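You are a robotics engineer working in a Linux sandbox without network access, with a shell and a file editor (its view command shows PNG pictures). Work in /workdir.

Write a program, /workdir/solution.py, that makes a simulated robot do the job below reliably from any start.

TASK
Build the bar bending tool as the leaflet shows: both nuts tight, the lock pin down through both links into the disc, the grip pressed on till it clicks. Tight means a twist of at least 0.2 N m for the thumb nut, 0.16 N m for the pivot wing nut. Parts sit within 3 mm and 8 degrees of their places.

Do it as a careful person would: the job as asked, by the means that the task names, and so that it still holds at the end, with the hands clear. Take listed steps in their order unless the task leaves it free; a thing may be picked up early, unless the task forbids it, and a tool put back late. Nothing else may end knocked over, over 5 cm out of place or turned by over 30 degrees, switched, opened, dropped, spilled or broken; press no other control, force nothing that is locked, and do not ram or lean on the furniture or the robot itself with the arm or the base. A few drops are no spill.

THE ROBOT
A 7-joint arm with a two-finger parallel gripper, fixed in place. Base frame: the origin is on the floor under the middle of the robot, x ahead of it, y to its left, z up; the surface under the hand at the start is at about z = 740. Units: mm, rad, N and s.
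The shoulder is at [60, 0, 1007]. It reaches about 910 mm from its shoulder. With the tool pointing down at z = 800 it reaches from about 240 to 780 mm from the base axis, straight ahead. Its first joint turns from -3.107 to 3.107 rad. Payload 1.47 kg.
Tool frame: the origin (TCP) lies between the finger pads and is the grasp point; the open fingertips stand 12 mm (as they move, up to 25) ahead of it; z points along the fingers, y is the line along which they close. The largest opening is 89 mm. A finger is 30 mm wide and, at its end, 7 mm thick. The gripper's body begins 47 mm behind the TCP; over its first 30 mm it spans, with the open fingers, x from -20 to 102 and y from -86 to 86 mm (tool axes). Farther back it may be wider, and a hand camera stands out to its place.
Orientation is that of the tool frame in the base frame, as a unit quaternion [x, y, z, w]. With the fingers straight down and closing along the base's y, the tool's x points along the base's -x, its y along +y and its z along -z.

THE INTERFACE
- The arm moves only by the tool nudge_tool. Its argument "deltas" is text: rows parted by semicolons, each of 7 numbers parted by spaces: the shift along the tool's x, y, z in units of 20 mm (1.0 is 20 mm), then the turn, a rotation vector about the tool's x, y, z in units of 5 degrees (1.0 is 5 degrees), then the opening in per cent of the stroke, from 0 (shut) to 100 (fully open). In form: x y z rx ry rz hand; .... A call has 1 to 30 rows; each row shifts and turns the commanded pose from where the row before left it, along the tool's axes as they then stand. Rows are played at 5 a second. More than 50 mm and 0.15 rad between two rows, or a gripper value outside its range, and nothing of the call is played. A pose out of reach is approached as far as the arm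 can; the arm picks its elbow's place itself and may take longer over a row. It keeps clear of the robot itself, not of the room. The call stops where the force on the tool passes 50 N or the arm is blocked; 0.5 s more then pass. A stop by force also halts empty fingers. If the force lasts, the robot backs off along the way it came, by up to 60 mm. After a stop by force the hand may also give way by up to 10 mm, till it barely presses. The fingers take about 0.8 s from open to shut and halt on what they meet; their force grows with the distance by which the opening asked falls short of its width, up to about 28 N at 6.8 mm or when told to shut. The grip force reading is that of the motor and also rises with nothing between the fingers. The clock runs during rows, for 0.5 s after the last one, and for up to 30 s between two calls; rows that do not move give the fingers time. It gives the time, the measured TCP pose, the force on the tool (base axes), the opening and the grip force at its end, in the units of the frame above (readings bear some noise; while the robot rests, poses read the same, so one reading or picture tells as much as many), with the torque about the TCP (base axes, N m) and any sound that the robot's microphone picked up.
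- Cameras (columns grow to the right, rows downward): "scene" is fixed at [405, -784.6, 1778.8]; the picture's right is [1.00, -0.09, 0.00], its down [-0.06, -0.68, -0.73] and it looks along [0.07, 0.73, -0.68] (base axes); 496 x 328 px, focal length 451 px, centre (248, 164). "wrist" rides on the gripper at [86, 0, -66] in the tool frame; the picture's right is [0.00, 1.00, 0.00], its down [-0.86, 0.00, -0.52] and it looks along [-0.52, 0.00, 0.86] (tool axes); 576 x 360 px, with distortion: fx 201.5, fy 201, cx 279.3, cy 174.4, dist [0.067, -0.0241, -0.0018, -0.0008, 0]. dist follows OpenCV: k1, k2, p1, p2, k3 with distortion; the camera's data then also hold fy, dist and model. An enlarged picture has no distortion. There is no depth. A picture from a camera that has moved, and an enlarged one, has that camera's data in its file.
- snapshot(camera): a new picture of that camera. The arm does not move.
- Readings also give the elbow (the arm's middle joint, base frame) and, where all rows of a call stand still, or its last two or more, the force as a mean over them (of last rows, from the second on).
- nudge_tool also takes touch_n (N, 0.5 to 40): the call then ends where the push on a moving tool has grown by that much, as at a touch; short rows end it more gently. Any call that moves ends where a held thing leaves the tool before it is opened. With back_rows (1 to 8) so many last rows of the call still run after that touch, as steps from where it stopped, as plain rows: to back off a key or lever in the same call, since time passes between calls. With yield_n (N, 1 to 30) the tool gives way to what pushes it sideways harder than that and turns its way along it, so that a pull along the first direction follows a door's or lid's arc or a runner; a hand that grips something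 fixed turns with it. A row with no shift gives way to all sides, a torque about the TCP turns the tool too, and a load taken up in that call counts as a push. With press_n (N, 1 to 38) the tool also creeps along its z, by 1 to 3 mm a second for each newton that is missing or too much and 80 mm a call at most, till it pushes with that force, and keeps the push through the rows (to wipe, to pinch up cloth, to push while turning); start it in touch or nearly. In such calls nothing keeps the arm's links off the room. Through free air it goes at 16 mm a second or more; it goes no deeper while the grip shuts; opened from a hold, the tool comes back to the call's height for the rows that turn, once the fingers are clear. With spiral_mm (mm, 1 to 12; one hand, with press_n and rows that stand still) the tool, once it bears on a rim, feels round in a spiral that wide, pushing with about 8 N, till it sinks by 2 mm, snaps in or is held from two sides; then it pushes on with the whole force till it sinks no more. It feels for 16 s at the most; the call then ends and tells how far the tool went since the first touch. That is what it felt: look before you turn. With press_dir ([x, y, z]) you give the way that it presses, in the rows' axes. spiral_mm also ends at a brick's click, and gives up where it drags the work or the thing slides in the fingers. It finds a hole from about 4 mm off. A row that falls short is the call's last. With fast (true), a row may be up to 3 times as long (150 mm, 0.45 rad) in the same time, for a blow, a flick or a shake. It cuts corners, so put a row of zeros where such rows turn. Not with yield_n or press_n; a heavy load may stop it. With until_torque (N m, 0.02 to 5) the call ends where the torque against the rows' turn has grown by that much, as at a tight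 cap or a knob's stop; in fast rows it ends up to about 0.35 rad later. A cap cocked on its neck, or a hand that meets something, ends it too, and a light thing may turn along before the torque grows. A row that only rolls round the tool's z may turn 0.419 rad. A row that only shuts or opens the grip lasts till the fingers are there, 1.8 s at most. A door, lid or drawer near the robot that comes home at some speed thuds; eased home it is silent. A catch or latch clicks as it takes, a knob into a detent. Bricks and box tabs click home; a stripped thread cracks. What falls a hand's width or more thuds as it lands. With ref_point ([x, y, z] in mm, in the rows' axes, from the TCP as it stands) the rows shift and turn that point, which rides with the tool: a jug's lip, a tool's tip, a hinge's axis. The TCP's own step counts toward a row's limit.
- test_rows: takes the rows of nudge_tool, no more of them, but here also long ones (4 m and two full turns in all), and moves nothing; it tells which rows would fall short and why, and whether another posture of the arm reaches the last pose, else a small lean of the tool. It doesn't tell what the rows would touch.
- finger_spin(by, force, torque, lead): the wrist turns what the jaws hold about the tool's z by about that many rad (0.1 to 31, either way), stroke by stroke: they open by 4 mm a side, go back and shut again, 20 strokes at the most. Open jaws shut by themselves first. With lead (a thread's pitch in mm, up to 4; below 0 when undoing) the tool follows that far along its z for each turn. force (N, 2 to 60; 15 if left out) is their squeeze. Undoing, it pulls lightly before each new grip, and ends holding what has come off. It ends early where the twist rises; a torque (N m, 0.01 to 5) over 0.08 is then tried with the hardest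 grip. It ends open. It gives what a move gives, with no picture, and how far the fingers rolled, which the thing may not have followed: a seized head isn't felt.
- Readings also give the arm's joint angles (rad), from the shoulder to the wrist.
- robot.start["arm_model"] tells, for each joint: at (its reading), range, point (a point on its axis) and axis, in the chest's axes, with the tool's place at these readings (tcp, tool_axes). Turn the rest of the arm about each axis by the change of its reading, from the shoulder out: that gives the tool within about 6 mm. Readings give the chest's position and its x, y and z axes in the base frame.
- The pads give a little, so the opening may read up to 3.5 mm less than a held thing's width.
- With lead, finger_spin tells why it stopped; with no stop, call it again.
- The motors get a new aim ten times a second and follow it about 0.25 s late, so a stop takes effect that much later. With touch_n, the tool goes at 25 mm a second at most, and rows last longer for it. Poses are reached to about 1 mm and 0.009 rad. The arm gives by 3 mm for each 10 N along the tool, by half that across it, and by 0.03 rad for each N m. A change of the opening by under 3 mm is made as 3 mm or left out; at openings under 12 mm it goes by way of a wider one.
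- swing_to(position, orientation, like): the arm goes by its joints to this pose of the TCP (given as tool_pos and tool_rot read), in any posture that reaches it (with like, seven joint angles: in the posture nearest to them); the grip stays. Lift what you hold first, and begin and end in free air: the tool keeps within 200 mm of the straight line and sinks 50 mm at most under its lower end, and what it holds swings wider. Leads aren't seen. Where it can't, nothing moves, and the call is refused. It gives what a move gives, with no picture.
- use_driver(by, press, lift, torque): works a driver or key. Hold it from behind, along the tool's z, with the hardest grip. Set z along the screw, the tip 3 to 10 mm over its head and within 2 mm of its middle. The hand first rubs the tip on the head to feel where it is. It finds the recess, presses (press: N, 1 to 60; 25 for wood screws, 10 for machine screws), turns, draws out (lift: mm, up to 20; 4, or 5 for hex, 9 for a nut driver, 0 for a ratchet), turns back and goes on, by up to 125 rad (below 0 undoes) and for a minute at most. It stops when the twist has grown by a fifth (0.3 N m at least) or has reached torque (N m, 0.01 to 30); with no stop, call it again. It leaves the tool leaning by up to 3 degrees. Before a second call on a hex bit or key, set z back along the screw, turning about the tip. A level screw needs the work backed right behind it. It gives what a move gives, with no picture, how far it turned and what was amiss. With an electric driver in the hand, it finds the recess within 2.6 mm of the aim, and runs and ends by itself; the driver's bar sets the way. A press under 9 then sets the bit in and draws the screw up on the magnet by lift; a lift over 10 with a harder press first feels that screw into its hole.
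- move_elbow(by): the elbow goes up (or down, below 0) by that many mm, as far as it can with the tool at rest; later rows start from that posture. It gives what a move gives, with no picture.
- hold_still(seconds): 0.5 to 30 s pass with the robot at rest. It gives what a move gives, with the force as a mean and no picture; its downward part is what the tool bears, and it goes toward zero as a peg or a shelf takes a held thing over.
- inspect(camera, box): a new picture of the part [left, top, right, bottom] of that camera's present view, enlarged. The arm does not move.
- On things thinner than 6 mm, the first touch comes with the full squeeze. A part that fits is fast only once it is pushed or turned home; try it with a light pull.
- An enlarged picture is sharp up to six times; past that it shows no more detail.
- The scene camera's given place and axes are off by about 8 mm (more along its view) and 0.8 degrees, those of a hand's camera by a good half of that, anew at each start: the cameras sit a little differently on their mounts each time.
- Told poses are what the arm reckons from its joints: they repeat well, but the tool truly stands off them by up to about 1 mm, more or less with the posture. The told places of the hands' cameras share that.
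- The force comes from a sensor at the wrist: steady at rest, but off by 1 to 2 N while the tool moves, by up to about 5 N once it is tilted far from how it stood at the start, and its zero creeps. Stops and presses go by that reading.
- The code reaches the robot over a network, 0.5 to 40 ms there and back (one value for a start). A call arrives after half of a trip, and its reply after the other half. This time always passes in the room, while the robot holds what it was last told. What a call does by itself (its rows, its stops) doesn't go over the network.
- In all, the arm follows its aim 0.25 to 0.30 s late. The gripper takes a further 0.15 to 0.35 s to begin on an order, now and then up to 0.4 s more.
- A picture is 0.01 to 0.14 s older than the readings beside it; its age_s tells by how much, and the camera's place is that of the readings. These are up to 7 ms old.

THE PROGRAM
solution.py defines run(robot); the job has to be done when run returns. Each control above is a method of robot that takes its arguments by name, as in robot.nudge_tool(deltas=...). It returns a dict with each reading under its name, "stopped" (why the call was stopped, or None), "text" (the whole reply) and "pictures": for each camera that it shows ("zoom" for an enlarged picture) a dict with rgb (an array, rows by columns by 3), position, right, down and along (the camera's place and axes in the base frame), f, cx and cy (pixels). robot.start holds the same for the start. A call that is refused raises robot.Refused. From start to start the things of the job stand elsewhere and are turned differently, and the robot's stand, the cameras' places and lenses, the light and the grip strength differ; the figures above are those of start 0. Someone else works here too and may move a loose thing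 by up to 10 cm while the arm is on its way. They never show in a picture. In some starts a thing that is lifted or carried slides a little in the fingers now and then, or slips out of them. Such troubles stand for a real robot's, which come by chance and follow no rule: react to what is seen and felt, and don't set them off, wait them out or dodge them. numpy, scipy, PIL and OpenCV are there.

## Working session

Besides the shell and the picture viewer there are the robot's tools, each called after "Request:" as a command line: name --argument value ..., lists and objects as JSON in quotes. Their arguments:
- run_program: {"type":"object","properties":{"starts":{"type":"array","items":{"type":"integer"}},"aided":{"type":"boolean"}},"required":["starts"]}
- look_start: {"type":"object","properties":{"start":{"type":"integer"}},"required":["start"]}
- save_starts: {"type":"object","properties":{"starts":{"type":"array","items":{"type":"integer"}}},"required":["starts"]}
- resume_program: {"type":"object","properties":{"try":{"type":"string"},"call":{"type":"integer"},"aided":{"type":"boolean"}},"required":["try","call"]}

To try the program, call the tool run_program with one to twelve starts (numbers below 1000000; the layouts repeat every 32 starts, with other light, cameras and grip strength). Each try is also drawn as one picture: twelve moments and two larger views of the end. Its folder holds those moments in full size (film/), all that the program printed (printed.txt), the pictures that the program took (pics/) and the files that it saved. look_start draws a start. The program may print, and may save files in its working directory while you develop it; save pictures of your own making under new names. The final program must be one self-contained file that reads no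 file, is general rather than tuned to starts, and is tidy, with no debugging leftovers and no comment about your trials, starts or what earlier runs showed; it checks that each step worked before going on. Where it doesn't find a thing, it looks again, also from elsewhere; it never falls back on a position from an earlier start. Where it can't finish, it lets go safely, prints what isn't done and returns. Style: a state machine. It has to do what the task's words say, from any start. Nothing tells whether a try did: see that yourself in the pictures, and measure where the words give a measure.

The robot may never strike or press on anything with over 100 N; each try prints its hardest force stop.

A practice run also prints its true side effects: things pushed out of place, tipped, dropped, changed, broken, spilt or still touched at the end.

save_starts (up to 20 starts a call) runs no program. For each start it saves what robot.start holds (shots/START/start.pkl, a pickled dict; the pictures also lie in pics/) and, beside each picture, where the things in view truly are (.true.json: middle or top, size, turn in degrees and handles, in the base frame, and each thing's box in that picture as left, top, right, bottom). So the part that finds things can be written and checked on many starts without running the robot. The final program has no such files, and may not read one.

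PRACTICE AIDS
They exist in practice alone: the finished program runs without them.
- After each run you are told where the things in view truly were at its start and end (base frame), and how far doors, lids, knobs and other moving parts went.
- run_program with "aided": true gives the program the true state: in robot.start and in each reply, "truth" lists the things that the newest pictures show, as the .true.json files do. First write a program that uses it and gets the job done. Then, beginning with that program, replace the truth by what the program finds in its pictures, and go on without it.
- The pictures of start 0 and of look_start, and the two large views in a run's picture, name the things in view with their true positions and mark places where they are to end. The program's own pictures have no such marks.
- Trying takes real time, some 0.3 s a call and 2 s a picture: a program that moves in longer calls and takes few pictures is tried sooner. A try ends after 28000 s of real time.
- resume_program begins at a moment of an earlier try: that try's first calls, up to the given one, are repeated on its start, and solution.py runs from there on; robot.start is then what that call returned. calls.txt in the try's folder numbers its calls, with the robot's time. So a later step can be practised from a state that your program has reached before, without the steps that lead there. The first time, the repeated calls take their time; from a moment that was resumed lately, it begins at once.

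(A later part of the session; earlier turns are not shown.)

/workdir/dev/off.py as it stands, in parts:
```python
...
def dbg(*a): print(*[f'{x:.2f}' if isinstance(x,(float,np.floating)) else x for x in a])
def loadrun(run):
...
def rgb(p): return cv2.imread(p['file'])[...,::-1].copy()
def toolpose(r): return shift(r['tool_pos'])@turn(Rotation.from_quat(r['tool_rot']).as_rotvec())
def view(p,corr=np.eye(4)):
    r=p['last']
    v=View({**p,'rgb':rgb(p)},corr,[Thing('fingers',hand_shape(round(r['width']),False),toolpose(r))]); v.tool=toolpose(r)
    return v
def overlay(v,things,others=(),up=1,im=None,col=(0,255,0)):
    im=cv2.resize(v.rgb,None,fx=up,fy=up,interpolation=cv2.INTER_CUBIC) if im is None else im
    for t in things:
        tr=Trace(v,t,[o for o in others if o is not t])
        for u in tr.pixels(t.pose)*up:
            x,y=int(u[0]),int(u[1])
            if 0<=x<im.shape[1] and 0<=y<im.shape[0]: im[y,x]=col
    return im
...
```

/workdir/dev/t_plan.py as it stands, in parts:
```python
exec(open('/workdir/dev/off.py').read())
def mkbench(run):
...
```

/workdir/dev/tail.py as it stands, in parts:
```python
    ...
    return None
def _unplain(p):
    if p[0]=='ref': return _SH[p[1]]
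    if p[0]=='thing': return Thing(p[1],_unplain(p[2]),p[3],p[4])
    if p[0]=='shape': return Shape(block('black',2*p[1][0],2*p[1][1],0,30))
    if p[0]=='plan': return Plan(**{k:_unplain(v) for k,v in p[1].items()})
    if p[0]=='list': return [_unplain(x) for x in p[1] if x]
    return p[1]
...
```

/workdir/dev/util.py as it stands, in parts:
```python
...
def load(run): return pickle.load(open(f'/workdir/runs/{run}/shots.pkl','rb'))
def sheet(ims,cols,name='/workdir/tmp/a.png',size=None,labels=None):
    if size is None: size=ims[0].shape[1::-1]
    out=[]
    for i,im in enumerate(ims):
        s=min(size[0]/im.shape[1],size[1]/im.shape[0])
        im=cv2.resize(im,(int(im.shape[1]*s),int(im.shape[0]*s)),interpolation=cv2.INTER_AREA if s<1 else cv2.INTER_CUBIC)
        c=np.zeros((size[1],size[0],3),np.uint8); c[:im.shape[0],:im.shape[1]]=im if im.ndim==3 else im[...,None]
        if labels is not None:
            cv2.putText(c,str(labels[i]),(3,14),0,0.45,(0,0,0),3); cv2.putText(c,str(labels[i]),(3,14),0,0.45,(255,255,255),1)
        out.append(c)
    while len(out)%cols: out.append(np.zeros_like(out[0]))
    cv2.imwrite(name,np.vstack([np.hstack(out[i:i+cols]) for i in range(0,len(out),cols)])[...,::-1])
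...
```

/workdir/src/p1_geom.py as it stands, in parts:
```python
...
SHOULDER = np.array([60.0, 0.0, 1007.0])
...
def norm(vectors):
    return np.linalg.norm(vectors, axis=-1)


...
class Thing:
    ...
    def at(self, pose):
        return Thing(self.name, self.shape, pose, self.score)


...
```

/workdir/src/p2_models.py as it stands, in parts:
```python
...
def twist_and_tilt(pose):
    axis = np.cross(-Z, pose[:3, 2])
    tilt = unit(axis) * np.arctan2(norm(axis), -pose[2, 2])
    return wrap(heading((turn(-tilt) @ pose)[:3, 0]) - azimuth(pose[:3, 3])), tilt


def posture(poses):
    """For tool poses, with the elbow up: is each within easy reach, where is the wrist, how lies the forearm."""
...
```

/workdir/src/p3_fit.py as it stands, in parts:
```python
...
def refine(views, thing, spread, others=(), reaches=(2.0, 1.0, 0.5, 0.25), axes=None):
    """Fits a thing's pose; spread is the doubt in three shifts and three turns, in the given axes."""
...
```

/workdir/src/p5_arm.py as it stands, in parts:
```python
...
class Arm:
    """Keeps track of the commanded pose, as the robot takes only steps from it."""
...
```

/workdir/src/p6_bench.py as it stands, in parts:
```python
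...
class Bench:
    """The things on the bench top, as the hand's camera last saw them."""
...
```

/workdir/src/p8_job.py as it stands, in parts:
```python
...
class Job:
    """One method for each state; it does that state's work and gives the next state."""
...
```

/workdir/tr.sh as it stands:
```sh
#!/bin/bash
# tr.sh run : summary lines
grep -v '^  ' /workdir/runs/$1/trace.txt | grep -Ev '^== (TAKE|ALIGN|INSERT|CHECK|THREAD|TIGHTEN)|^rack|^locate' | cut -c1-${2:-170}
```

```bash
cd /workdir; ./tr.sh 020_start3
```

```text
== SET_UP 0 lever link @0
calibrate 0.75 [5.68 2.8  3.53] [-0.29 -0.03 -0.12]
== CHOOSE 0 lever link @69
seen [329. -78. 744.] ['lever link/1/0 0.84', 'lever link/1/0 0.60', 'lever handle/1/0 0.27', 'lever handle/1/0 0.24']
second 0.86
plan True 2.40 [70.    0.   26.14] [ 0.  0. -1.]
hover 0.84 [0.19 0.01 0.  ]
in hand 0.85 [-0.37  0.36  0.32] [-0.04  0.1   0.02]
in hand 0.79 [0.2  0.29 0.09] [-0.01 -0.12 -0.07]
base 0.75 [-0.23 -0.1 ] 0.00
insert False [-0.31  0.22 -0.52]
check 0.86 [-0.26  0.05 -0.66] 0.07
== CHOOSE 1 large former @90
seen [722. 306. 752.] ['large former/1/0 0.75', 'square former/1/0 0.23', 'square former/1/0 0.21', 'square former/1/0 0.19']
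second 0.68
plan True 3.61 [-2.27  0.   -2.97] [-0.26  0.    0.97]
hover 0.78 [0.23 0.27 0.  ]
in hand 0.72 [ 0.37 -0.1  -0.56] [ 0.11  0.31 -0.03]
in hand 0.75 [0.4  0.55 1.43] [-0.12  0.02  0.06]
base 0.78 [ 0.21 -0.08] 0.07
lever 0.00 0.66 0.15
insert False [ 0.27 -0.14  0.45]
check 0.78 [ 0.12 -0.24  0.32] 0.00
== CHOOSE 2 shouldered pin @112
seen [498. 491. 760.] ['shouldered pin/1/0 0.83', 'stop roller/1/0 0.32', 'shouldered pin/0/-33 0.23', 'shouldered pin/0/147 0.23']
second 0.75
plan True 0.66 [0.   0.   3.03] [-0.  0.  1.]
hover 0.84 [ 0.2  -0.06  0.  ]
in hand 0.72 [-0.01  1.05  0.28] [0.13 0.14 0.  ]
in hand 0.71 [-0.41 -0.31 -0.44] [ 0.02 -0.03 -0.  ]
base 0.77 [0.16 0.08] -0.07
lever 0.00 0.81 -0.11
insert False [ 0.09 -0.04  0.16]
check 0.83 [-0.43  0.11  0.43] -0.00
== CHOOSE 3 shouldered pin @129
seen [273.  36. 760.] ['shouldered pin/1/0 0.80', 'shouldered pin/1/0 0.31', 'stop roller/1/0 0.29', 'plain stop pin/1/0 0.25']
second 0.72
plan True 0.45 [0.   0.   3.03] [-0.  0.  1.]
hover 0.80 [ 0.22 -0.19  0.  ]
in hand 0.70 [ 0.27  0.42 -0.06] [-0.1   0.35  0.  ]
in hand 0.74 [-0.14  0.08 -0.05] [-0.11 -0.2   0.  ]
base 0.73 [-0.11 -0.38] -0.05
lever 0.00 0.86 -0.07
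insert False [ 0.48  0.1  -0.09]
check 0.87 [0.08 0.63 0.05] 0.00
== CHOOSE 4 shouldered pin @146
seen [714. 425. 760.] ['shouldered pin/1/0 0.81', 'plain stop pin/1/0 0.33', 'stop roller/1/0 0.24', 'grip/-1/-90 0.15']
second 0.72
plan True 4.93 [10.64  0.    2.72] [-0.26  0.    0.97]
hover 0.75 [-0.03  0.6   0.  ]
in hand first 0.55
in hand 0.55 [-0.21  0.81 -0.2 ] [ 0.1   0.48 -0.06]
in hand 0.68 [0.69 0.39 0.1 ] [-0.06  0.42  0.  ]
base 0.64 [-0.09  0.54] 0.00
lever 0.00 0.72 -0.06
insert False [ 0.62 -0.16 -0.17]
check 0.79 [ 0.69 -0.   -0.58] -0.00
== CHOOSE 5 pressure roller @168
seen [275. 308. 752.] ['pressure roller/1/0 0.76', 'thrust washer/1/0 0.30', 'thumb nut/1/0 0.25', 'thumb nut/-1/-90 0.22']
second 0.80
plan True 0.54 [ 0.    0.   -3.66] [-0.  0.  1.]
hover 0.78 [ 0.14 -0.02  0.  ]
in hand 0.76 [ 0.15  0.29 -0.34] [ 0.06 -0.19 -0.  ]
in hand 0.76 [-0.04  0.33  0.23] [-0.04  0.11 -0.  ]
base 0.73 [ 0.   -0.13] 0.07
lever 0.00 0.89 -0.01
insert False [1.18 0.45 0.12]
check 0.74 [0.99 0.42 0.2 ] -0.00
== CHOOSE 6 lever handle @187
seen [ 397. -229.  771.] ['lever handle/1/0 0.86', 'lever handle/1/0 0.76', 'lever handle/1/0 0.47', 'lever link/1/0 0.29']
second 0.84
plan True 0.94 [27.    0.   27.91] [ 0.  0. -1.]
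hover 0.84 [ 0.13 -0.11  0.  ]
in hand 0.78 [0.16 0.72 0.25] [0.04 0.04 0.07]
in hand 0.73 [ 0.48 -0.96 -0.08] [-0.04  0.14 -0.02]
base 0.69 [-0.24 -0.11] 0.00
lever 0.00 0.91 0.18
insert False [ 0.23 -0.17 -0.26]
check 0.72 [ 0.14 -0.02 -0.3 ] 0.18
== CHOOSE 7 lever link @206
seen [ 329. -371.  744.] ['lever link/1/0 0.84', 'lever link/1/0 0.57', 'lever handle/1/0 0.20', 'lever handle/1/0 0.18']
second 0.94
plan True 1.93 [70.    0.   26.14] [ 0.  0. -1.]
hover 0.89 [0.14 0.22 0.  ]
in hand 0.83 [0.07 0.72 0.18] [0.   0.01 0.27]
!! ALIGN the hand did not get to its place (stopped in row 12: the held thing left the tool; the commanded pose is now the measured one)
== RECOVER 7 lever link @215
== CHOOSE 7 lever link @216
== SEARCH 7 lever link @216
== CHOOSE 7 lever link @219
seen [ 383. -151.  744.] ['lever link/1/0 0.36', 'lever link/1/0 0.31']
second 0.17
!! CHOOSE a second look does not show the lever link
== RECOVER 7 lever link @221
== CHOOSE 7 lever link @222
== SEARCH 7 lever link @222
== CHOOSE 7 lever link @225
seen [ 383. -150.  744.] ['lever link/1/0 0.36', 'lever link/1/0 0.33']
second 0.17
!! CHOOSE a second look does not show the lever link
== RECOVER 7 lever link @229
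== CHOOSE 7 lever link @230
== SEARCH 7 lever link @230
!! SEARCH row 1 steps farther than a row can; nothing moved
== RECOVER 7 lever link @234
== CHOOSE 7 lever link @235
== SEARCH 7 lever link @235
== CHOOSE 7 lever link @238
seen [ 383. -150.  744.] ['lever link/1/0 0.38', 'lever link/1/0 0.34']
second 0.19
!! CHOOSE a second look does not show the lever link
== RECOVER 7 lever link @240
== CHOOSE 7 lever link @241
== SEARCH 7 lever link @241
== CHOOSE 7 lever link @244
seen [ 382. -150.  744.] ['lever link/1/0 0.38', 'lever link/1/0 0.37', 'lever link/1/0 0.35', 'lever link/1/0 0.34']
second 0.14
!! CHOOSE a second look does not show the lever link
== RECOVER 7 lever link @246
== CHOOSE 7 lever link @247
== SEARCH 7 lever link @247
== CHOOSE 7 lever link @250
seen [ 383. -151.  744.] ['lever link/1/0 0.35', 'lever link/1/0 0.30']
second 0.15
!! CHOOSE a second look does not show the lever link
== RECOVER 7 lever link @252
== CHOOSE 7 lever link @253
== SEARCH 7 lever link @253
== CHOOSE 7 lever link @256
seen [ 383. -149.  744.] ['lever link/1/0 0.36', 'lever link/1/0 0.32']
second 0.19
!! CHOOSE a second look does not show the lever link
== FINISH 7 lever link @258
real 350.55 cpu 36.89 pics 106
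```

```bash
cd /workdir; tail -1 runs/020_start2/trace.txt; ./tr.sh 020_start2 150 | sed -n '/CHOOSE 8/,$p' | head -90; grep -B3 'left the tool' runs/020_start[23]/trace.txt | grep -v '!!' | cut -c1-200
```

```text
real 896.28 cpu 53.34 pics 142
== CHOOSE 8 thrust washer @218
seen [211. 343. 744.] ['thrust washer/1/0 0.83', 'thumb nut/1/0 0.48', 'thumb nut/-1/-90 0.42', 'pressure roller/1/0 0.36']
second 0.86
plan True 1.35 [ 0.    0.   25.76] [ 0.  0. -1.]
hover 0.89 [-0.01  0.03  0.  ]
in hand 0.93 [-0.07 -0.63  0.16] [0.03 0.03 0.  ]
in hand 0.89 [0.54 0.25 0.07] [-0.02 -0.06 -0.  ]
base 0.80 [-0.23 -0.03] 0.01
lever 0.00 0.85 0.06
insert False [-0.45  0.39 -0.43]
check 0.88 [-0.42  0.05  0.14] 0.00
== CHOOSE 9 wing nut @235
seen [436.  83. 751.] ['wing nut/1/0 0.66', 'wing nut/1/0 0.65', 'wing nut/-1/34 0.36', 'wing nut/-1/22 0.28']
second 0.61
plan True 1.17 [ 0.    0.   27.25] [ 0.  0. -1.]
hover 0.65 [-0.08 -0.01  0.  ]
in hand 0.76 [ 0.67 -0.   -0.5 ] [ 0.09 -0.2   0.05]
in hand 0.68 [ 0.18  0.34 -0.55] [ 0.09 -0.06 -0.06]
base 0.78 [-0.14 -0.1 ] 0.03
lever 0.00 0.86 0.13
touch [ 0.28 -0.92  8.75]
thread [ 0.38 -0.82  8.75]
nut 8.59
nut 7.70
nut 7.06
nut 6.30
nut 5.34
nut 4.66
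nut 3.73
nut 3.01
nut 2.28
nut 1.55
nut 1.50
nut 1.59
nut 1.58
nut 1.45
tight 0.23
check 0.60 [-0.01  0.27  0.42] 7.62
== CHOOSE 10 lock pin @326
seen [227. 561. 747.] ['lock pin/0/143 0.57', 'lock pin/0/142 0.55', 'lock pin/0/-44 0.17', 'lock pin/0/-27 0.16']
second 0.64
plan True 8.95 [17.61  0.   81.35] [-0.87  0.   -0.5 ]
hover 0.84 [-0.6  -0.08  0.  ]
in hand 0.79 [-0.49 -0.65  0.18] [-0.1   0.03 -0.21]
in hand 0.74 [-1.53  0.46  0.22] [-0.07 -0.5  -0.1 ]
base 0.80 [ 0.04 -0.07] 0.03
lever 0.00 0.71 0.11
insert False [ 0.24  0.21 16.49]
insert False [0.04 0.11 0.39]
check 0.78 [0.24 0.26 0.15] 0.00
== CHOOSE 11 grip @347
seen [299. 195. 753.] ['grip/0/-23 0.77', 'grip/0/-23 0.77', 'grip/0/-23 0.77', 'grip/0/157 0.56']
second 0.74
plan True 7.38 [16.94  0.   45.1 ] [-0.87  0.   -0.5 ]
hover 0.68 [-0.48  0.24  0.  ]
in hand first 0.31
in hand 0.31 [-1.13  0.71  1.15] [-0.04  0.04 -0.04]
!! TAKE the grip is not seen in the fingers
== RECOVER 11 grip @355
in hand first 0.44
in hand 0.47 [ 4.34 -0.71  2.34] [ 0.03  9.72 -0.01]
base 0.78 [0.26 0.21] 0.06
lever 0.00 0.39 -0.05
lever -4.00 0.16 -5.65
lever 4.00 0.19 2.71
lever -8.00 0.14 -5.79
lever 8.00 0.09 9.08
lever -12.00 0.05 -11.60
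lever 12.00 0.07 12.03
lever -16.00 0.07 -16.36
lever 16.00 0.06 15.27
lever -20.00 0.04 -16.87
lever 20.00 0.06 19.87
lever -24.00 0.10 -18.91
lever 24.00 0.06 25.04
lever -28.00 0.00 -29.73
lever 28.00 0.06 29.41
lever -32.00 0.00 -31.89
lever 32.00 0.09 30.75
lever -36.00 0.00 -35.89
lever 36.00 0.05 36.46
lever -40.00 0.00 -39.89
lever 40.00 0.07 40.92
!! ALIGN the base is not as it was
== RECOVER 11 grip @362
== PUT_ASIDE 11 grip @363
in hand first 0.30
in hand 0.34 [-5.91 -0.35  0.78] [-0.08 -6.6  -0.12]
!! PUT_ASIDE the grip is not seen in the fingers
== RECOVER 11 grip @365
runs/020_start2/trace.txt-   161 pic 76
runs/020_start2/trace.txt-in hand 0.84 [-0.14  0.81 -0.4 ] [ 0.07 -0.21 -0.  ]
runs/020_start2/trace.txt-== ALIGN 5 pressure roller @161
runs/020_start2/trace.txt:   162 t250.6 nudge_ n24  p[370.6,383.9,882.2] F[-0.1,0.6,-0.5] T[-0.07,-0.02,0.0] w0.0/22.3 j7 1.138 heard: thud | stopped in row 16: the held thing left the tool; the comma
--
runs/020_start3/trace.txt-   214 pic 88
runs/020_start3/trace.txt-in hand 0.83 [0.07 0.72 0.18] [0.   0.01 0.27]
runs/020_start3/trace.txt-== ALIGN 7 lever link @214
runs/020_start3/trace.txt:   215 t355.8 nudge_ n16  p[411.5,-79.7,851.5] F[-0.1,-0.3,0.1] T[0.06,-0.01,-0.01] w0.0/22.4 j7 -1.48 stopped in row 12: the held thing left the tool; the commanded pose is 
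```

```bash
cd /workdir && cat dev/util.py | head -30; cat > dev/show.py <<'E'
"""show.py run n n n ... -> tmp/a.png"""
exec(open('/workdir/dev/off.py').read())
start,log,pics=loadrun(sys.argv[1])
ims=[]
for n in sys.argv[2:]:
    im=rgb(pics[int(n)]); im=cv2.resize(im,(576,360),interpolation=cv2.INTER_AREA); cv2.putText(im,n,(4,16),0,.6,(255,255,0),2); ims.append(im)
while len(ims)%2 and len(ims)>1: ims.append(0*ims[0])
out=np.vstack([np.hstack(ims[i:i+2]) for i in range(0,len(ims),2)])
cv2.imwrite('/workdir/tmp/a.png',out[...,::-1])
E
sed -n '/== SEARCH 7 lever link @216/,/== RECOVER/p' runs/020_start3/trace.txt | cut -c1-200
```

```text
import pickle, numpy as np, cv2, glob, sys
def load(run): return pickle.load(open(f'/workdir/runs/{run}/shots.pkl','rb'))
def sheet(ims,cols,name='/workdir/tmp/a.png',size=None,labels=None):
    if size is None: size=ims[0].shape[1::-1]
    out=[]
    for i,im in enumerate(ims):
        s=min(size[0]/im.shape[1],size[1]/im.shape[0])
        im=cv2.resize(im,(int(im.shape[1]*s),int(im.shape[0]*s)),interpolation=cv2.INTER_AREA if s<1 else cv2.INTER_CUBIC)
        c=np.zeros((size[1],size[0],3),np.uint8); c[:im.shape[0],:im.shape[1]]=im if im.ndim==3 else im[...,None]
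        if labels is not None:
            cv2.putText(c,str(labels[i]),(3,14),0,0.45,(0,0,0),3); cv2.putText(c,str(labels[i]),(3,14),0,0.45,(255,255,255),1)
        out.append(c)
    while len(out)%cols: out.append(np.zeros_like(out[0]))
    cv2.imwrite(name,np.vstack([np.hstack(out[i:i+cols]) for i in range(0,len(out),cols)])[...,::-1])
def proj(z,P):
    d=np.asarray(P,float)-z['position']; w=d@z['along']
    return np.stack([z['cx']+z['f']*(d@z['right'])/w, z['cy']+z['f']*(d@z['down'])/w],-1)
def ray(z,uv):
    uv=np.asarray(uv,float)
    return z['along']+((uv[...,:1]-z['cx'])*z['right']+(uv[...,1:]-z['cy'])*z['down'])/z['f']
def onz(z,uv,h):
    r=ray(z,uv); return z['position']+r*((h-z['position'][2])/r[...,2:])
== SEARCH 7 lever link @216
   217 t361.8 nudge_ n15  p[344.9,-64.0,1033.9] F[-0.2,-0.8,-0.3] T[0.14,-0.03,0.03] w0.0/22.9 j7 -0.068 
   218 pic 89
   219 pic 90
  seen [ 383. -151.  744.] ['lever link/1/0 0.53', 'lever link/1/0 0.43']
== CHOOSE 7 lever link @219
   220 t364.1 nudge_ n7  p[403.1,-160.4,902.5] F[0.9,-0.5,-0.3] T[0.11,0.1,0.0] w0.0/22.8 j7 0.003 
   221 pic 91
seen [ 383. -151.  744.] ['lever link/1/0 0.36', 'lever link/1/0 0.31']
second 0.17
!! CHOOSE a second look does not show the lever link
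== RECOVER 7 lever link @221
```

```bash
cd /workdir && sed -n '/== CHOOSE 11/,/== RECOVER 11 grip @365/p' runs/020_start2/trace.txt | grep -E 'pic|==' | tr '\n' ' '; echo; ./tr.sh 020_start2 150 | sed -n '/RECOVER 5/,/CHOOSE 6/p'; python3 dev/show.py 020_start3 89 90 91 1; cp tmp/a.png tmp/b.png; sed -n '/== RECOVER 11 grip @365/,+32p' runs/020_start2/trace.txt | cut -c1-170
```

```text
== CHOOSE 11 grip @347    349 pic 115 == TAKE 11 grip @349    351 pic 116    355 pic 117 == RECOVER 11 grip @355 == ALIGN 11 grip @356    361 pic 118    362 pic 119 == RECOVER 11 grip @362 == PUT_ASIDE 11 grip @363    365 pic 120 == RECOVER 11 grip @365 == CHOOSE 11 grip @376    380 pic 124 == TAKE 11 grip @380    382 pic 125 == RECOVER 11 grip @384 == CHOOSE 11 grip @386 == SEARCH 11 grip @386    389 pic 126    390 pic 127    391 pic 128 == CHOOSE 11 grip @391    393 pic 129 == TAKE 11 grip @393    395 pic 130 == RECOVER 11 grip @397 == CHOOSE 11 grip @399 == SEARCH 11 grip @399    401 pic 131    402 pic 132 == CHOOSE 11 grip @402    404 pic 133 == TAKE 11 grip @404    406 pic 134 == RECOVER 11 grip @408 == CHOOSE 11 grip @410 == SEARCH 11 grip @410    412 pic 135    413 pic 136 == CHOOSE 11 grip @413    415 pic 137 == TAKE 11 grip @415    417 pic 138 == RECOVER 11 grip @419 == CHOOSE 11 grip @421 == SEARCH 11 grip @421    423 pic 139    424 pic 140 == CHOOSE 11 grip @424    426 pic 141 == TAKE 11 grip @426    428 pic 142 == FINISH 11 grip @430 real 896.28 cpu 53.34 pics 142 
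== RECOVER 5 pressure roller @162
== CHOOSE 5 pressure roller @163
== SEARCH 5 pressure roller @163
== CHOOSE 5 pressure roller @166
seen [288. 486. 755.] ['pressure roller/0/140 0.64', 'pressure roller/1/0 0.32', 'pressure roller/0/64 0.23', 'thumb nut/1/0 0.22']
second 0.78
plan True 11.37 [-18.36   0.    21.29] [ 0.5   0.   -0.87]
hover 0.69 [-0.23 -0.16  0.  ]
in hand 0.74 [ 0.37 -0.94 -0.01] [0.12 0.01 0.  ]
in hand 0.78 [ 0.32  1.25 -0.04] [ 0.04  0.24 -0.11]
base 0.81 [ 0.18 -0.36] -0.03
lever 0.00 0.90 -0.14
insert False [ 0.27 -0.03 -0.07]
check 0.78 [-0.05  0.32  0.19] 0.00
== CHOOSE 6 lever handle @184
== RECOVER 11 grip @365
   366 t618.1 nudge_ n16 {touch_n: 20} p[313.0,189.5,892.8] F[-0.4,0.2,-0.5] T[-0.01,-0.06,0.0] w23.1/28.3 j7 0.518 
== PUT_ASIDE 11 grip @366
   367 t619.5 nudge_ n4  p[312.9,189.0,817.2] F[0.3,0.0,-0.3] T[0.0,0.0,0.0] w23.1/27.4 j7 0.222 
   368 pic 121
in hand first 0.27
in hand 0.35 [-5.32  0.1   0.12] [ 0.2  -7.72  0.28]
   369 t623.9 nudge_ n17 {touch_n: 4} p[315.4,188.6,769.9] F[0.3,0.2,-0.8] T[0.0,0.05,0.02] w23.1/28.2 j7 0.187 
   370 t625.0 nudge_ n1  p[315.4,188.4,769.2] F[-0.2,0.1,0.6] T[-0.01,0.01,0.03] w29.2/0.0 j7 0.176 
   371 t627.2 nudge_ n8  p[315.4,188.3,829.2] F[0.4,-0.3,-0.4] T[0.06,0.06,-0.02] w28.7/0.1 j7 0.421 
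== SEARCH 11 grip @371
   372 t630.6 nudge_ n14  p[306.1,199.6,1055.4] F[0.2,0.3,-0.3] T[-0.04,0.02,-0.01] w0.0/22.4 j7 0.393 
   373 t631.9 move_e n1 {by: 150} p[306.1,199.7,1054.9] F[-0.1,0.4,-0.2] T[-0.06,-0.02,-0.01] w0.0/22.5 j7 0.12 out of reach,approached as far as the arm can: row 1
   374 t632.9 nudge_ n2  p[305.1,199.7,1055.0] F[-0.2,0.3,-0.1] T[-0.04,-0.04,-0.01] w0.0/23.0 j7 0.131 
   375 pic 122
  still small former 0.68 0.66
  still thumb nut 0.80 0.54
  still plain stop pin 0.08 0.53
   376 pic 123
  seen [301. 192. 753.] ['grip/0/-22 0.78', 'grip/0/158 0.63']
== CHOOSE 11 grip @376
   377 t636.7 nudge_ n15  p[255.5,184.5,906.4] F[0.0,-0.2,-0.3] T[0.04,-0.01,-0.01] w0.0/22.1 j7 -1.07 
   378 t637.8 move_e n1 {by: 150} p[256.2,184.8,906.8] F[0.1,0.3,-0.5] T[-0.02,0.0,-0.01] w0.0/22.2 j7 -1.243 out of reach,approached as far as the arm can: row 1
   379 t638.8 nudge_ n2  p[256.2,184.9,907.0] F[0.2,0.2,-0.5] T[-0.01,0.02,-0.01] w0.0/22.6 j7 -1.243 
   380 pic 124
seen [301. 191. 753.] ['grip/0/-22 0.77', 'grip/0/158 0.60']
second 0.71
plan True 7.37 [16.94  0.   45.1 ] [-0.87  0.   -0.5 ]
== TAKE 11 grip @380
   381 t645.9 nudge_ n27  p[314.0,185.7,815.0] F[0.0,0.3,0.2] T[-0.04,-0.04,0.02] w36.0/0.0 j7 0.485 
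   382 pic 125
hover 0.60 [-0.32  0.31  0.  ]
   383 t649.5 nudge_ n15 {touch_n: 5} p[313.7,186.5,769.8] F[-0.1,0.2,0.1] T[-0.02,-0.05,0.01] w36.0/0.1 j7 0.389 
```

View /workdir/tmp/b.png

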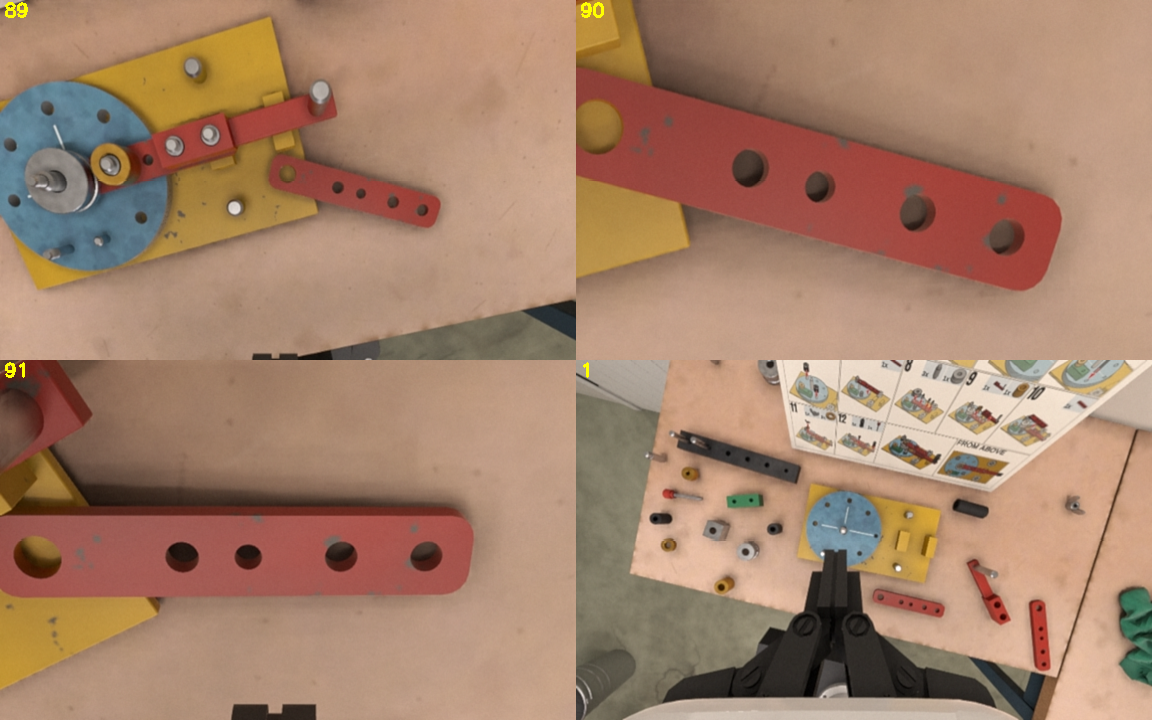

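```bash
cd /workdir && python3 dev/show.py 020_start2 115 116 117 118 119 120; sed -n '/== TAKE 11 grip @349/,/== RECOVER/p' runs/020_start2/trace.txt | cut -c1-170; grep -A3 '== TAKE 11 grip @393' runs/020_start2/trace.txt | cut -c1-150;  grep -E '^   (384|397|408) ' runs/020_start2/trace.txt | cut -c1-150
```

```text
== TAKE 11 grip @349
   350 t584.8 nudge_ n6  p[312.3,190.9,814.9] F[-0.1,0.0,-0.6] T[0.03,0.01,-0.01] w36.0/0.0 j7 0.424 
   351 pic 116
hover 0.68 [-0.48  0.24  0.  ]
   352 t588.4 nudge_ n15 {touch_n: 5} p[312.5,190.3,770.1] F[-0.3,0.4,-0.5] T[-0.04,-0.02,0.02] w36.0/0.1 j7 0.225 
   353 t589.7 nudge_ n1  p[312.6,190.3,770.3] F[-0.1,0.2,0.2] T[-0.02,-0.04,0.01] w23.1/28.0 j7 0.225 
   354 t591.5 nudge_ n6  p[312.4,189.9,815.1] F[-0.2,0.0,-0.9] T[0.02,0.0,-0.01] w23.1/28.3 j7 0.426 
   355 pic 117
in hand first 0.31
in hand 0.31 [-1.13  0.71  1.15] [-0.04  0.04 -0.04]
!! TAKE the grip is not seen in the fingers
== RECOVER 11 grip @355
== TAKE 11 grip @393
   394 t672.2 nudge_ n6  p[313.7,186.5,816.2] F[-0.1,-0.1,0.2] T[0.02,-0.06,-0.01] w36.0/0.0 j7 0.487 
   395 pic 130
hover 0.59 [-0.1  -0.19  0.  ]
   384 t650.9 nudge_ n1  p[313.9,186.6,770.0] F[0.1,0.6,0.7] T[-0.01,-0.02,0.0] w21.6/27.5 j7 0.389 
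   397 t677.2 nudge_ n1  p[314.0,186.0,770.5] F[-0.2,0.2,-0.2] T[0.0,-0.05,0.0] w21.6/27.9 j7 0.417 
   408 t700.5 nudge_ n1  p[313.5,185.2,770.4] F[0.0,0.1,0.1] T[0.01,-0.02,-0.01] w21.6/28.2 j7 0.365 
```

View /workdir/tmp/a.png

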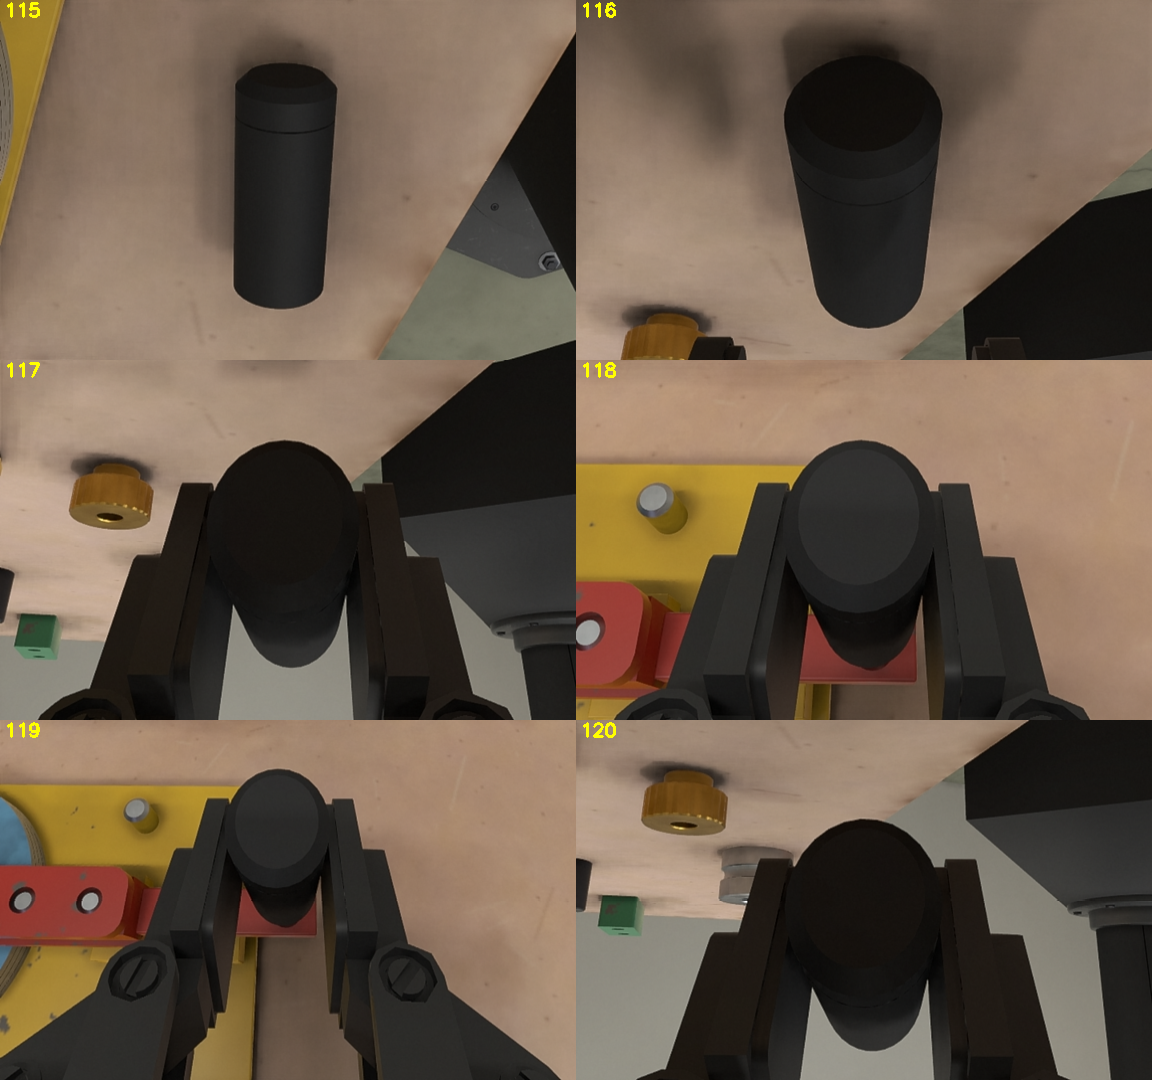

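```bash
cd /workdir && grep -B6 'REFUSED' runs/020_start3/trace.txt | cut -c1-260; cat >> dev/off.py <<'E'
def loadstate(run,call):
    src=open('/workdir/dev/tail.py').read(); g=globals(); exec(src[src.index('_SH='):src.index('def dbg')],g)
    st=pickle.load(open(f'/workdir/runs/{run}/states.pkl','rb')); saved=st[max(k for k in st if k<=call)]
    job=Job.__new__(Job); job.arm=Arm.__new__(Arm); job.bench=Bench(job.arm)
    for o,d in zip((job,job.arm,job.bench),saved):
        for k,v in d.items():
            if v: setattr(o,k,g['_unplain'](v))
    return job
E
cat > dev/t1.py <<'E'
exec(open('/workdir/dev/off.py').read())
STEPS=STEPS[8:]+STEPS[:8]
start,log,pics=loadrun('020_start2'); job=loadstate('020_start2',355); ims=[]
for n in (115,117,118,119):
    v=view(pics[n],job.arm.correction); part=job.plan.part if n==115 else job.held.at(v.tool@job.held.pose)
    print(refine([v],part,(0.01,)*6,reaches=(.25,))[1])
    v.rgb=(255*(v.rgb/255)**.5).astype(np.uint8)
    im=overlay(v,[part]); 
    if n==119:
        im=overlay(v,job.bench.assembly,[part,*job.bench.assembly],im=im,col=(0,0,255))
    ims.append(im)
sheet(ims,2)
for run in ['010_start2']+['011_start%d'%k for k in (1,3,4,5,7,8,9,10)]:
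    fs=sorted(glob.glob(f'/workdir/runs/{run}/pics/*.png'))[12:40:2]; I=[];G=[]
    for f in fs:
        sm=cv2.GaussianBlur(cv2.imread(f).astype(np.float32),(0,0),1.0); I.append(sm.max(-1).ravel()); G.append(norm(cv2.Sobel(sm,-1,1,0)/8).ravel())
    I,G=np.concatenate(I),np.concatenate(G)
    print(run,[round(float(np.percentile(G[(I>a)&(I<b)],30)),2) if ((I>a)&(I<b)).sum()>100 else None for a,b in((0,25),(25,50),(50,90),(90,150),(150,200),(200,250))])
E
python3 dev/t1.py
```

```text
   230 t374.8 nudge_ n5  p[324.9,-134.6,892.7] F[-0.2,-0.6,-0.3] T[0.11,-0.03,0.03] w0.0/22.5 j7 2.138 out of reach,approached as far as the arm can: row 1 (row 1: the arm would meet the robots body; short by 9.0 mm and 0.0 rad)
== CHOOSE 7 lever link @230
== SEARCH 7 lever link @230
   231 t375.6 nudge_ n26  p[324.9,-134.6,892.7] F[-0.2,-0.7,-0.2] T[0.12,-0.04,0.03] w0.0/22.7 j7 2.138 out of reach,approached as far as the arm can: row 1 (row 1: the arm would meet the robots body; short by 6.0 mm and 0.122 rad)
   232 t376.5 move_e n1 {by: 150} p[324.9,-134.6,892.7] F[-0.2,-0.7,-0.2] T[0.12,-0.03,0.03] w0.0/22.8 j7 2.138 out of reach,approached as far as the arm can: row 1
   233 t377.3 nudge_ n30  p[324.9,-134.6,892.7] F[-0.3,-0.6,-0.2] T[0.1,-0.05,0.03] w0.0/23.1 j7 2.138 out of reach,approached as far as the arm can: row 1 (row 1: the arm would meet the robots body; short by 5.0 mm and 0.105 rad)
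   REFUSED nudge_tool row 1 steps farther than a row can; nothing moved
0.5554389997774141
0.17974771591184122
0.21848864163921486
0.20550904417177984
010_start2 [0.38, 0.23, 0.35, 0.31, 0.25, 0.5]
011_start1 [0.53, 0.48, 0.34, 1.04, 0.56, 0.38]
011_start3 [0.31, 0.36, 0.5, 0.44, 0.38, 0.39]
011_start4 [0.58, 0.59, 0.51, 0.66, 0.34, 0.3]
011_start5 [0.63, 0.43, 0.5, 0.52, 0.44, 0.39]
011_start7 [0.46, 0.35, 0.55, 0.46, 0.3, 0.3]
011_start8 [0.87, 0.76, 0.77, 0.81, 0.68, 0.67]
011_start9 [0.51, 0.31, 0.35, 0.34, 0.26, 0.26]
011_start10 [0.46, 0.39, 0.57, 0.58, 0.41, 0.39]
```

View /workdir/tmp/a.png

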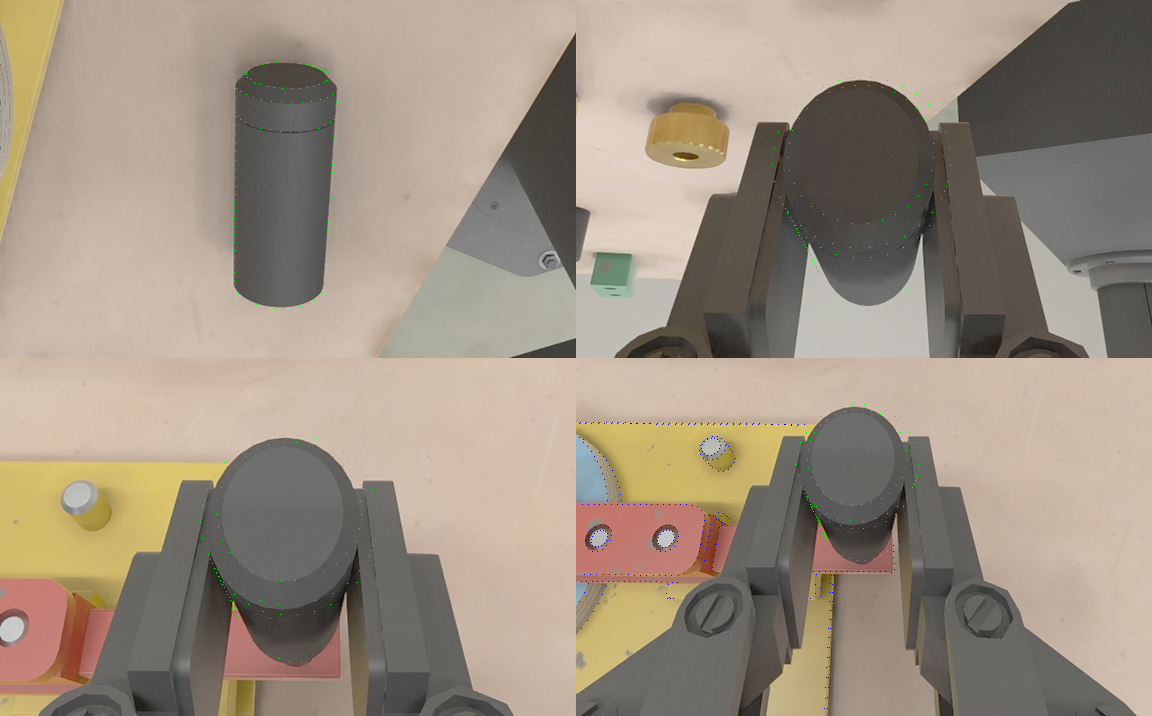

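```bash
cd /workdir && grep -E '^   22[6-9] ' runs/020_start3/trace.txt | cut -c1-220; cat > dev/t2.py <<'E'
exec(open('/workdir/dev/off.py').read())
rows=[]
for run in ['020_start3','020_start2']+['011_start%d'%k for k in (1,3,4,5,7,8,9,10)]:
    start,log,pics=loadrun(run)
    for i,(n,k,r) in enumerate(log):
        if isinstance(r,str) or 'tool_pos' not in r: continue
        p=toolpose(r); e,w,f=posture(p); t=twist_and_tilt(p)
        rows.append((norm((w-SHOULDER)[:2]),run,i+1,e,w-SHOULDER,t[0],norm(t[1]),r['joint angles'],'meet' in r['text']))
rows.sort(key=lambda r:r[0]); last=None
for r in rows[:40]+[r for r in rows if r[-1]]:
    if last is None or abs(last-r[0])>1.5: dbg(*r)
    last=r[0]
print([ (j['range']) for j in start['arm_model']['joints']] if 'joints' in start['arm_model'] else start['arm_model'].keys())
E
python3 dev/t2.py
```

```text
   226 t372.0 nudge_ n18  p[325.6,-135.3,892.7] F[-0.2,-0.4,-0.1] T[0.08,-0.04,0.02] w0.0/22.8 j7 2.138 
   227 t372.9 move_e n1 {by: 150} p[325.7,-135.3,892.8] F[-0.2,-0.5,-0.2] T[0.08,-0.04,0.02] w0.0/23.0 j7 2.136 out of reach,approached as far as the arm can: row 1
   228 t373.9 nudge_ n2  p[324.8,-134.6,892.7] F[-0.2,-0.7,-0.2] T[0.11,-0.04,0.03] w0.0/22.5 j7 2.138 
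   229 pic 94
107.14 011_start8 66 True [  8.88 106.77 181.84] 0.00 0.25 [1.546, -1.138, -0.049, 2.899, -0.058, 1.133, 0.049] False
119.51 020_start3 130 True [116.57  26.31 156.54] 2.56 0.00 [0.394, -1.072, -0.159, 2.944, -0.145, 1.265, -2.423] False
129.70 011_start10 41 True [100.02  82.57 207.31] 0.01 0.25 [1.0, -1.045, -0.236, 2.779, -0.267, 1.152, 0.236] False
133.36 011_start9 41 True [130.85 -25.73 208.1 ] 0.00 0.25 [0.206, -1.047, -0.304, 2.765, -0.337, 1.168, 0.305] False
137.22 020_start3 65 True [ 61.31 122.76 182.73] -0.00 0.25 [0.885, -0.991, 0.194, 2.836, 0.215, 1.044, -0.178] False
139.71 020_start3 136 True [137.76  23.25  60.5 ] 0.09 0.00 [-0.143, -0.75, 0.438, 3.082, 0.412, 0.805, -0.368] False
146.83 020_start3 248 True [134.78 -58.25 250.19] 1.55 0.25 [-0.323, -0.93, -0.058, 2.628, -0.065, 1.196, -1.485] False
150.66 011_start1 41 True [120.05  91.02 208.49] 0.00 0.25 [1.066, -0.967, -0.328, 2.728, -0.349, 1.124, 0.309] False
152.84 011_start7 51 True [129.17  81.7  207.38] 0.00 0.25 [1.037, -0.974, -0.37, 2.724, -0.396, 1.127, 0.346] False
156.77 020_start3 217 True [152.97 -34.3  247.12] -0.00 0.25 [-0.319, -0.89, 0.072, 2.62, 0.073, 1.159, -0.068] False
160.92 020_start3 247 True [148.99 -60.8  143.21] 2.58 0.25 [-0.194, -0.827, -0.201, 2.882, -0.232, 0.833, -2.4] False
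168.47 011_start8 68 True [ 74.17 151.26 218.62] 0.01 0.00 [1.337, -0.85, -0.175, 2.676, -0.133, 1.309, 0.129] False
173.09 020_start2 411 True [116.94 127.6  251.7 ] 0.39 0.25 [1.094, -0.834, -0.194, 2.567, -0.229, 1.164, -0.185] False
177.52 011_start3 21 True [172.51  41.89 208.22] 0.00 0.25 [0.525, -0.817, -0.239, 2.681, -0.234, 1.018, 0.197] False
162.56 020_start3 230 True [144.63 -74.21 106.32] -2.58 0.25 [-0.962, -0.82, 0.559, 2.925, 0.609, 0.782, 2.138] True
dict_keys(['at', 'range', 'point', 'axis', 'slides', 'tcp', 'tool_axes'])
```

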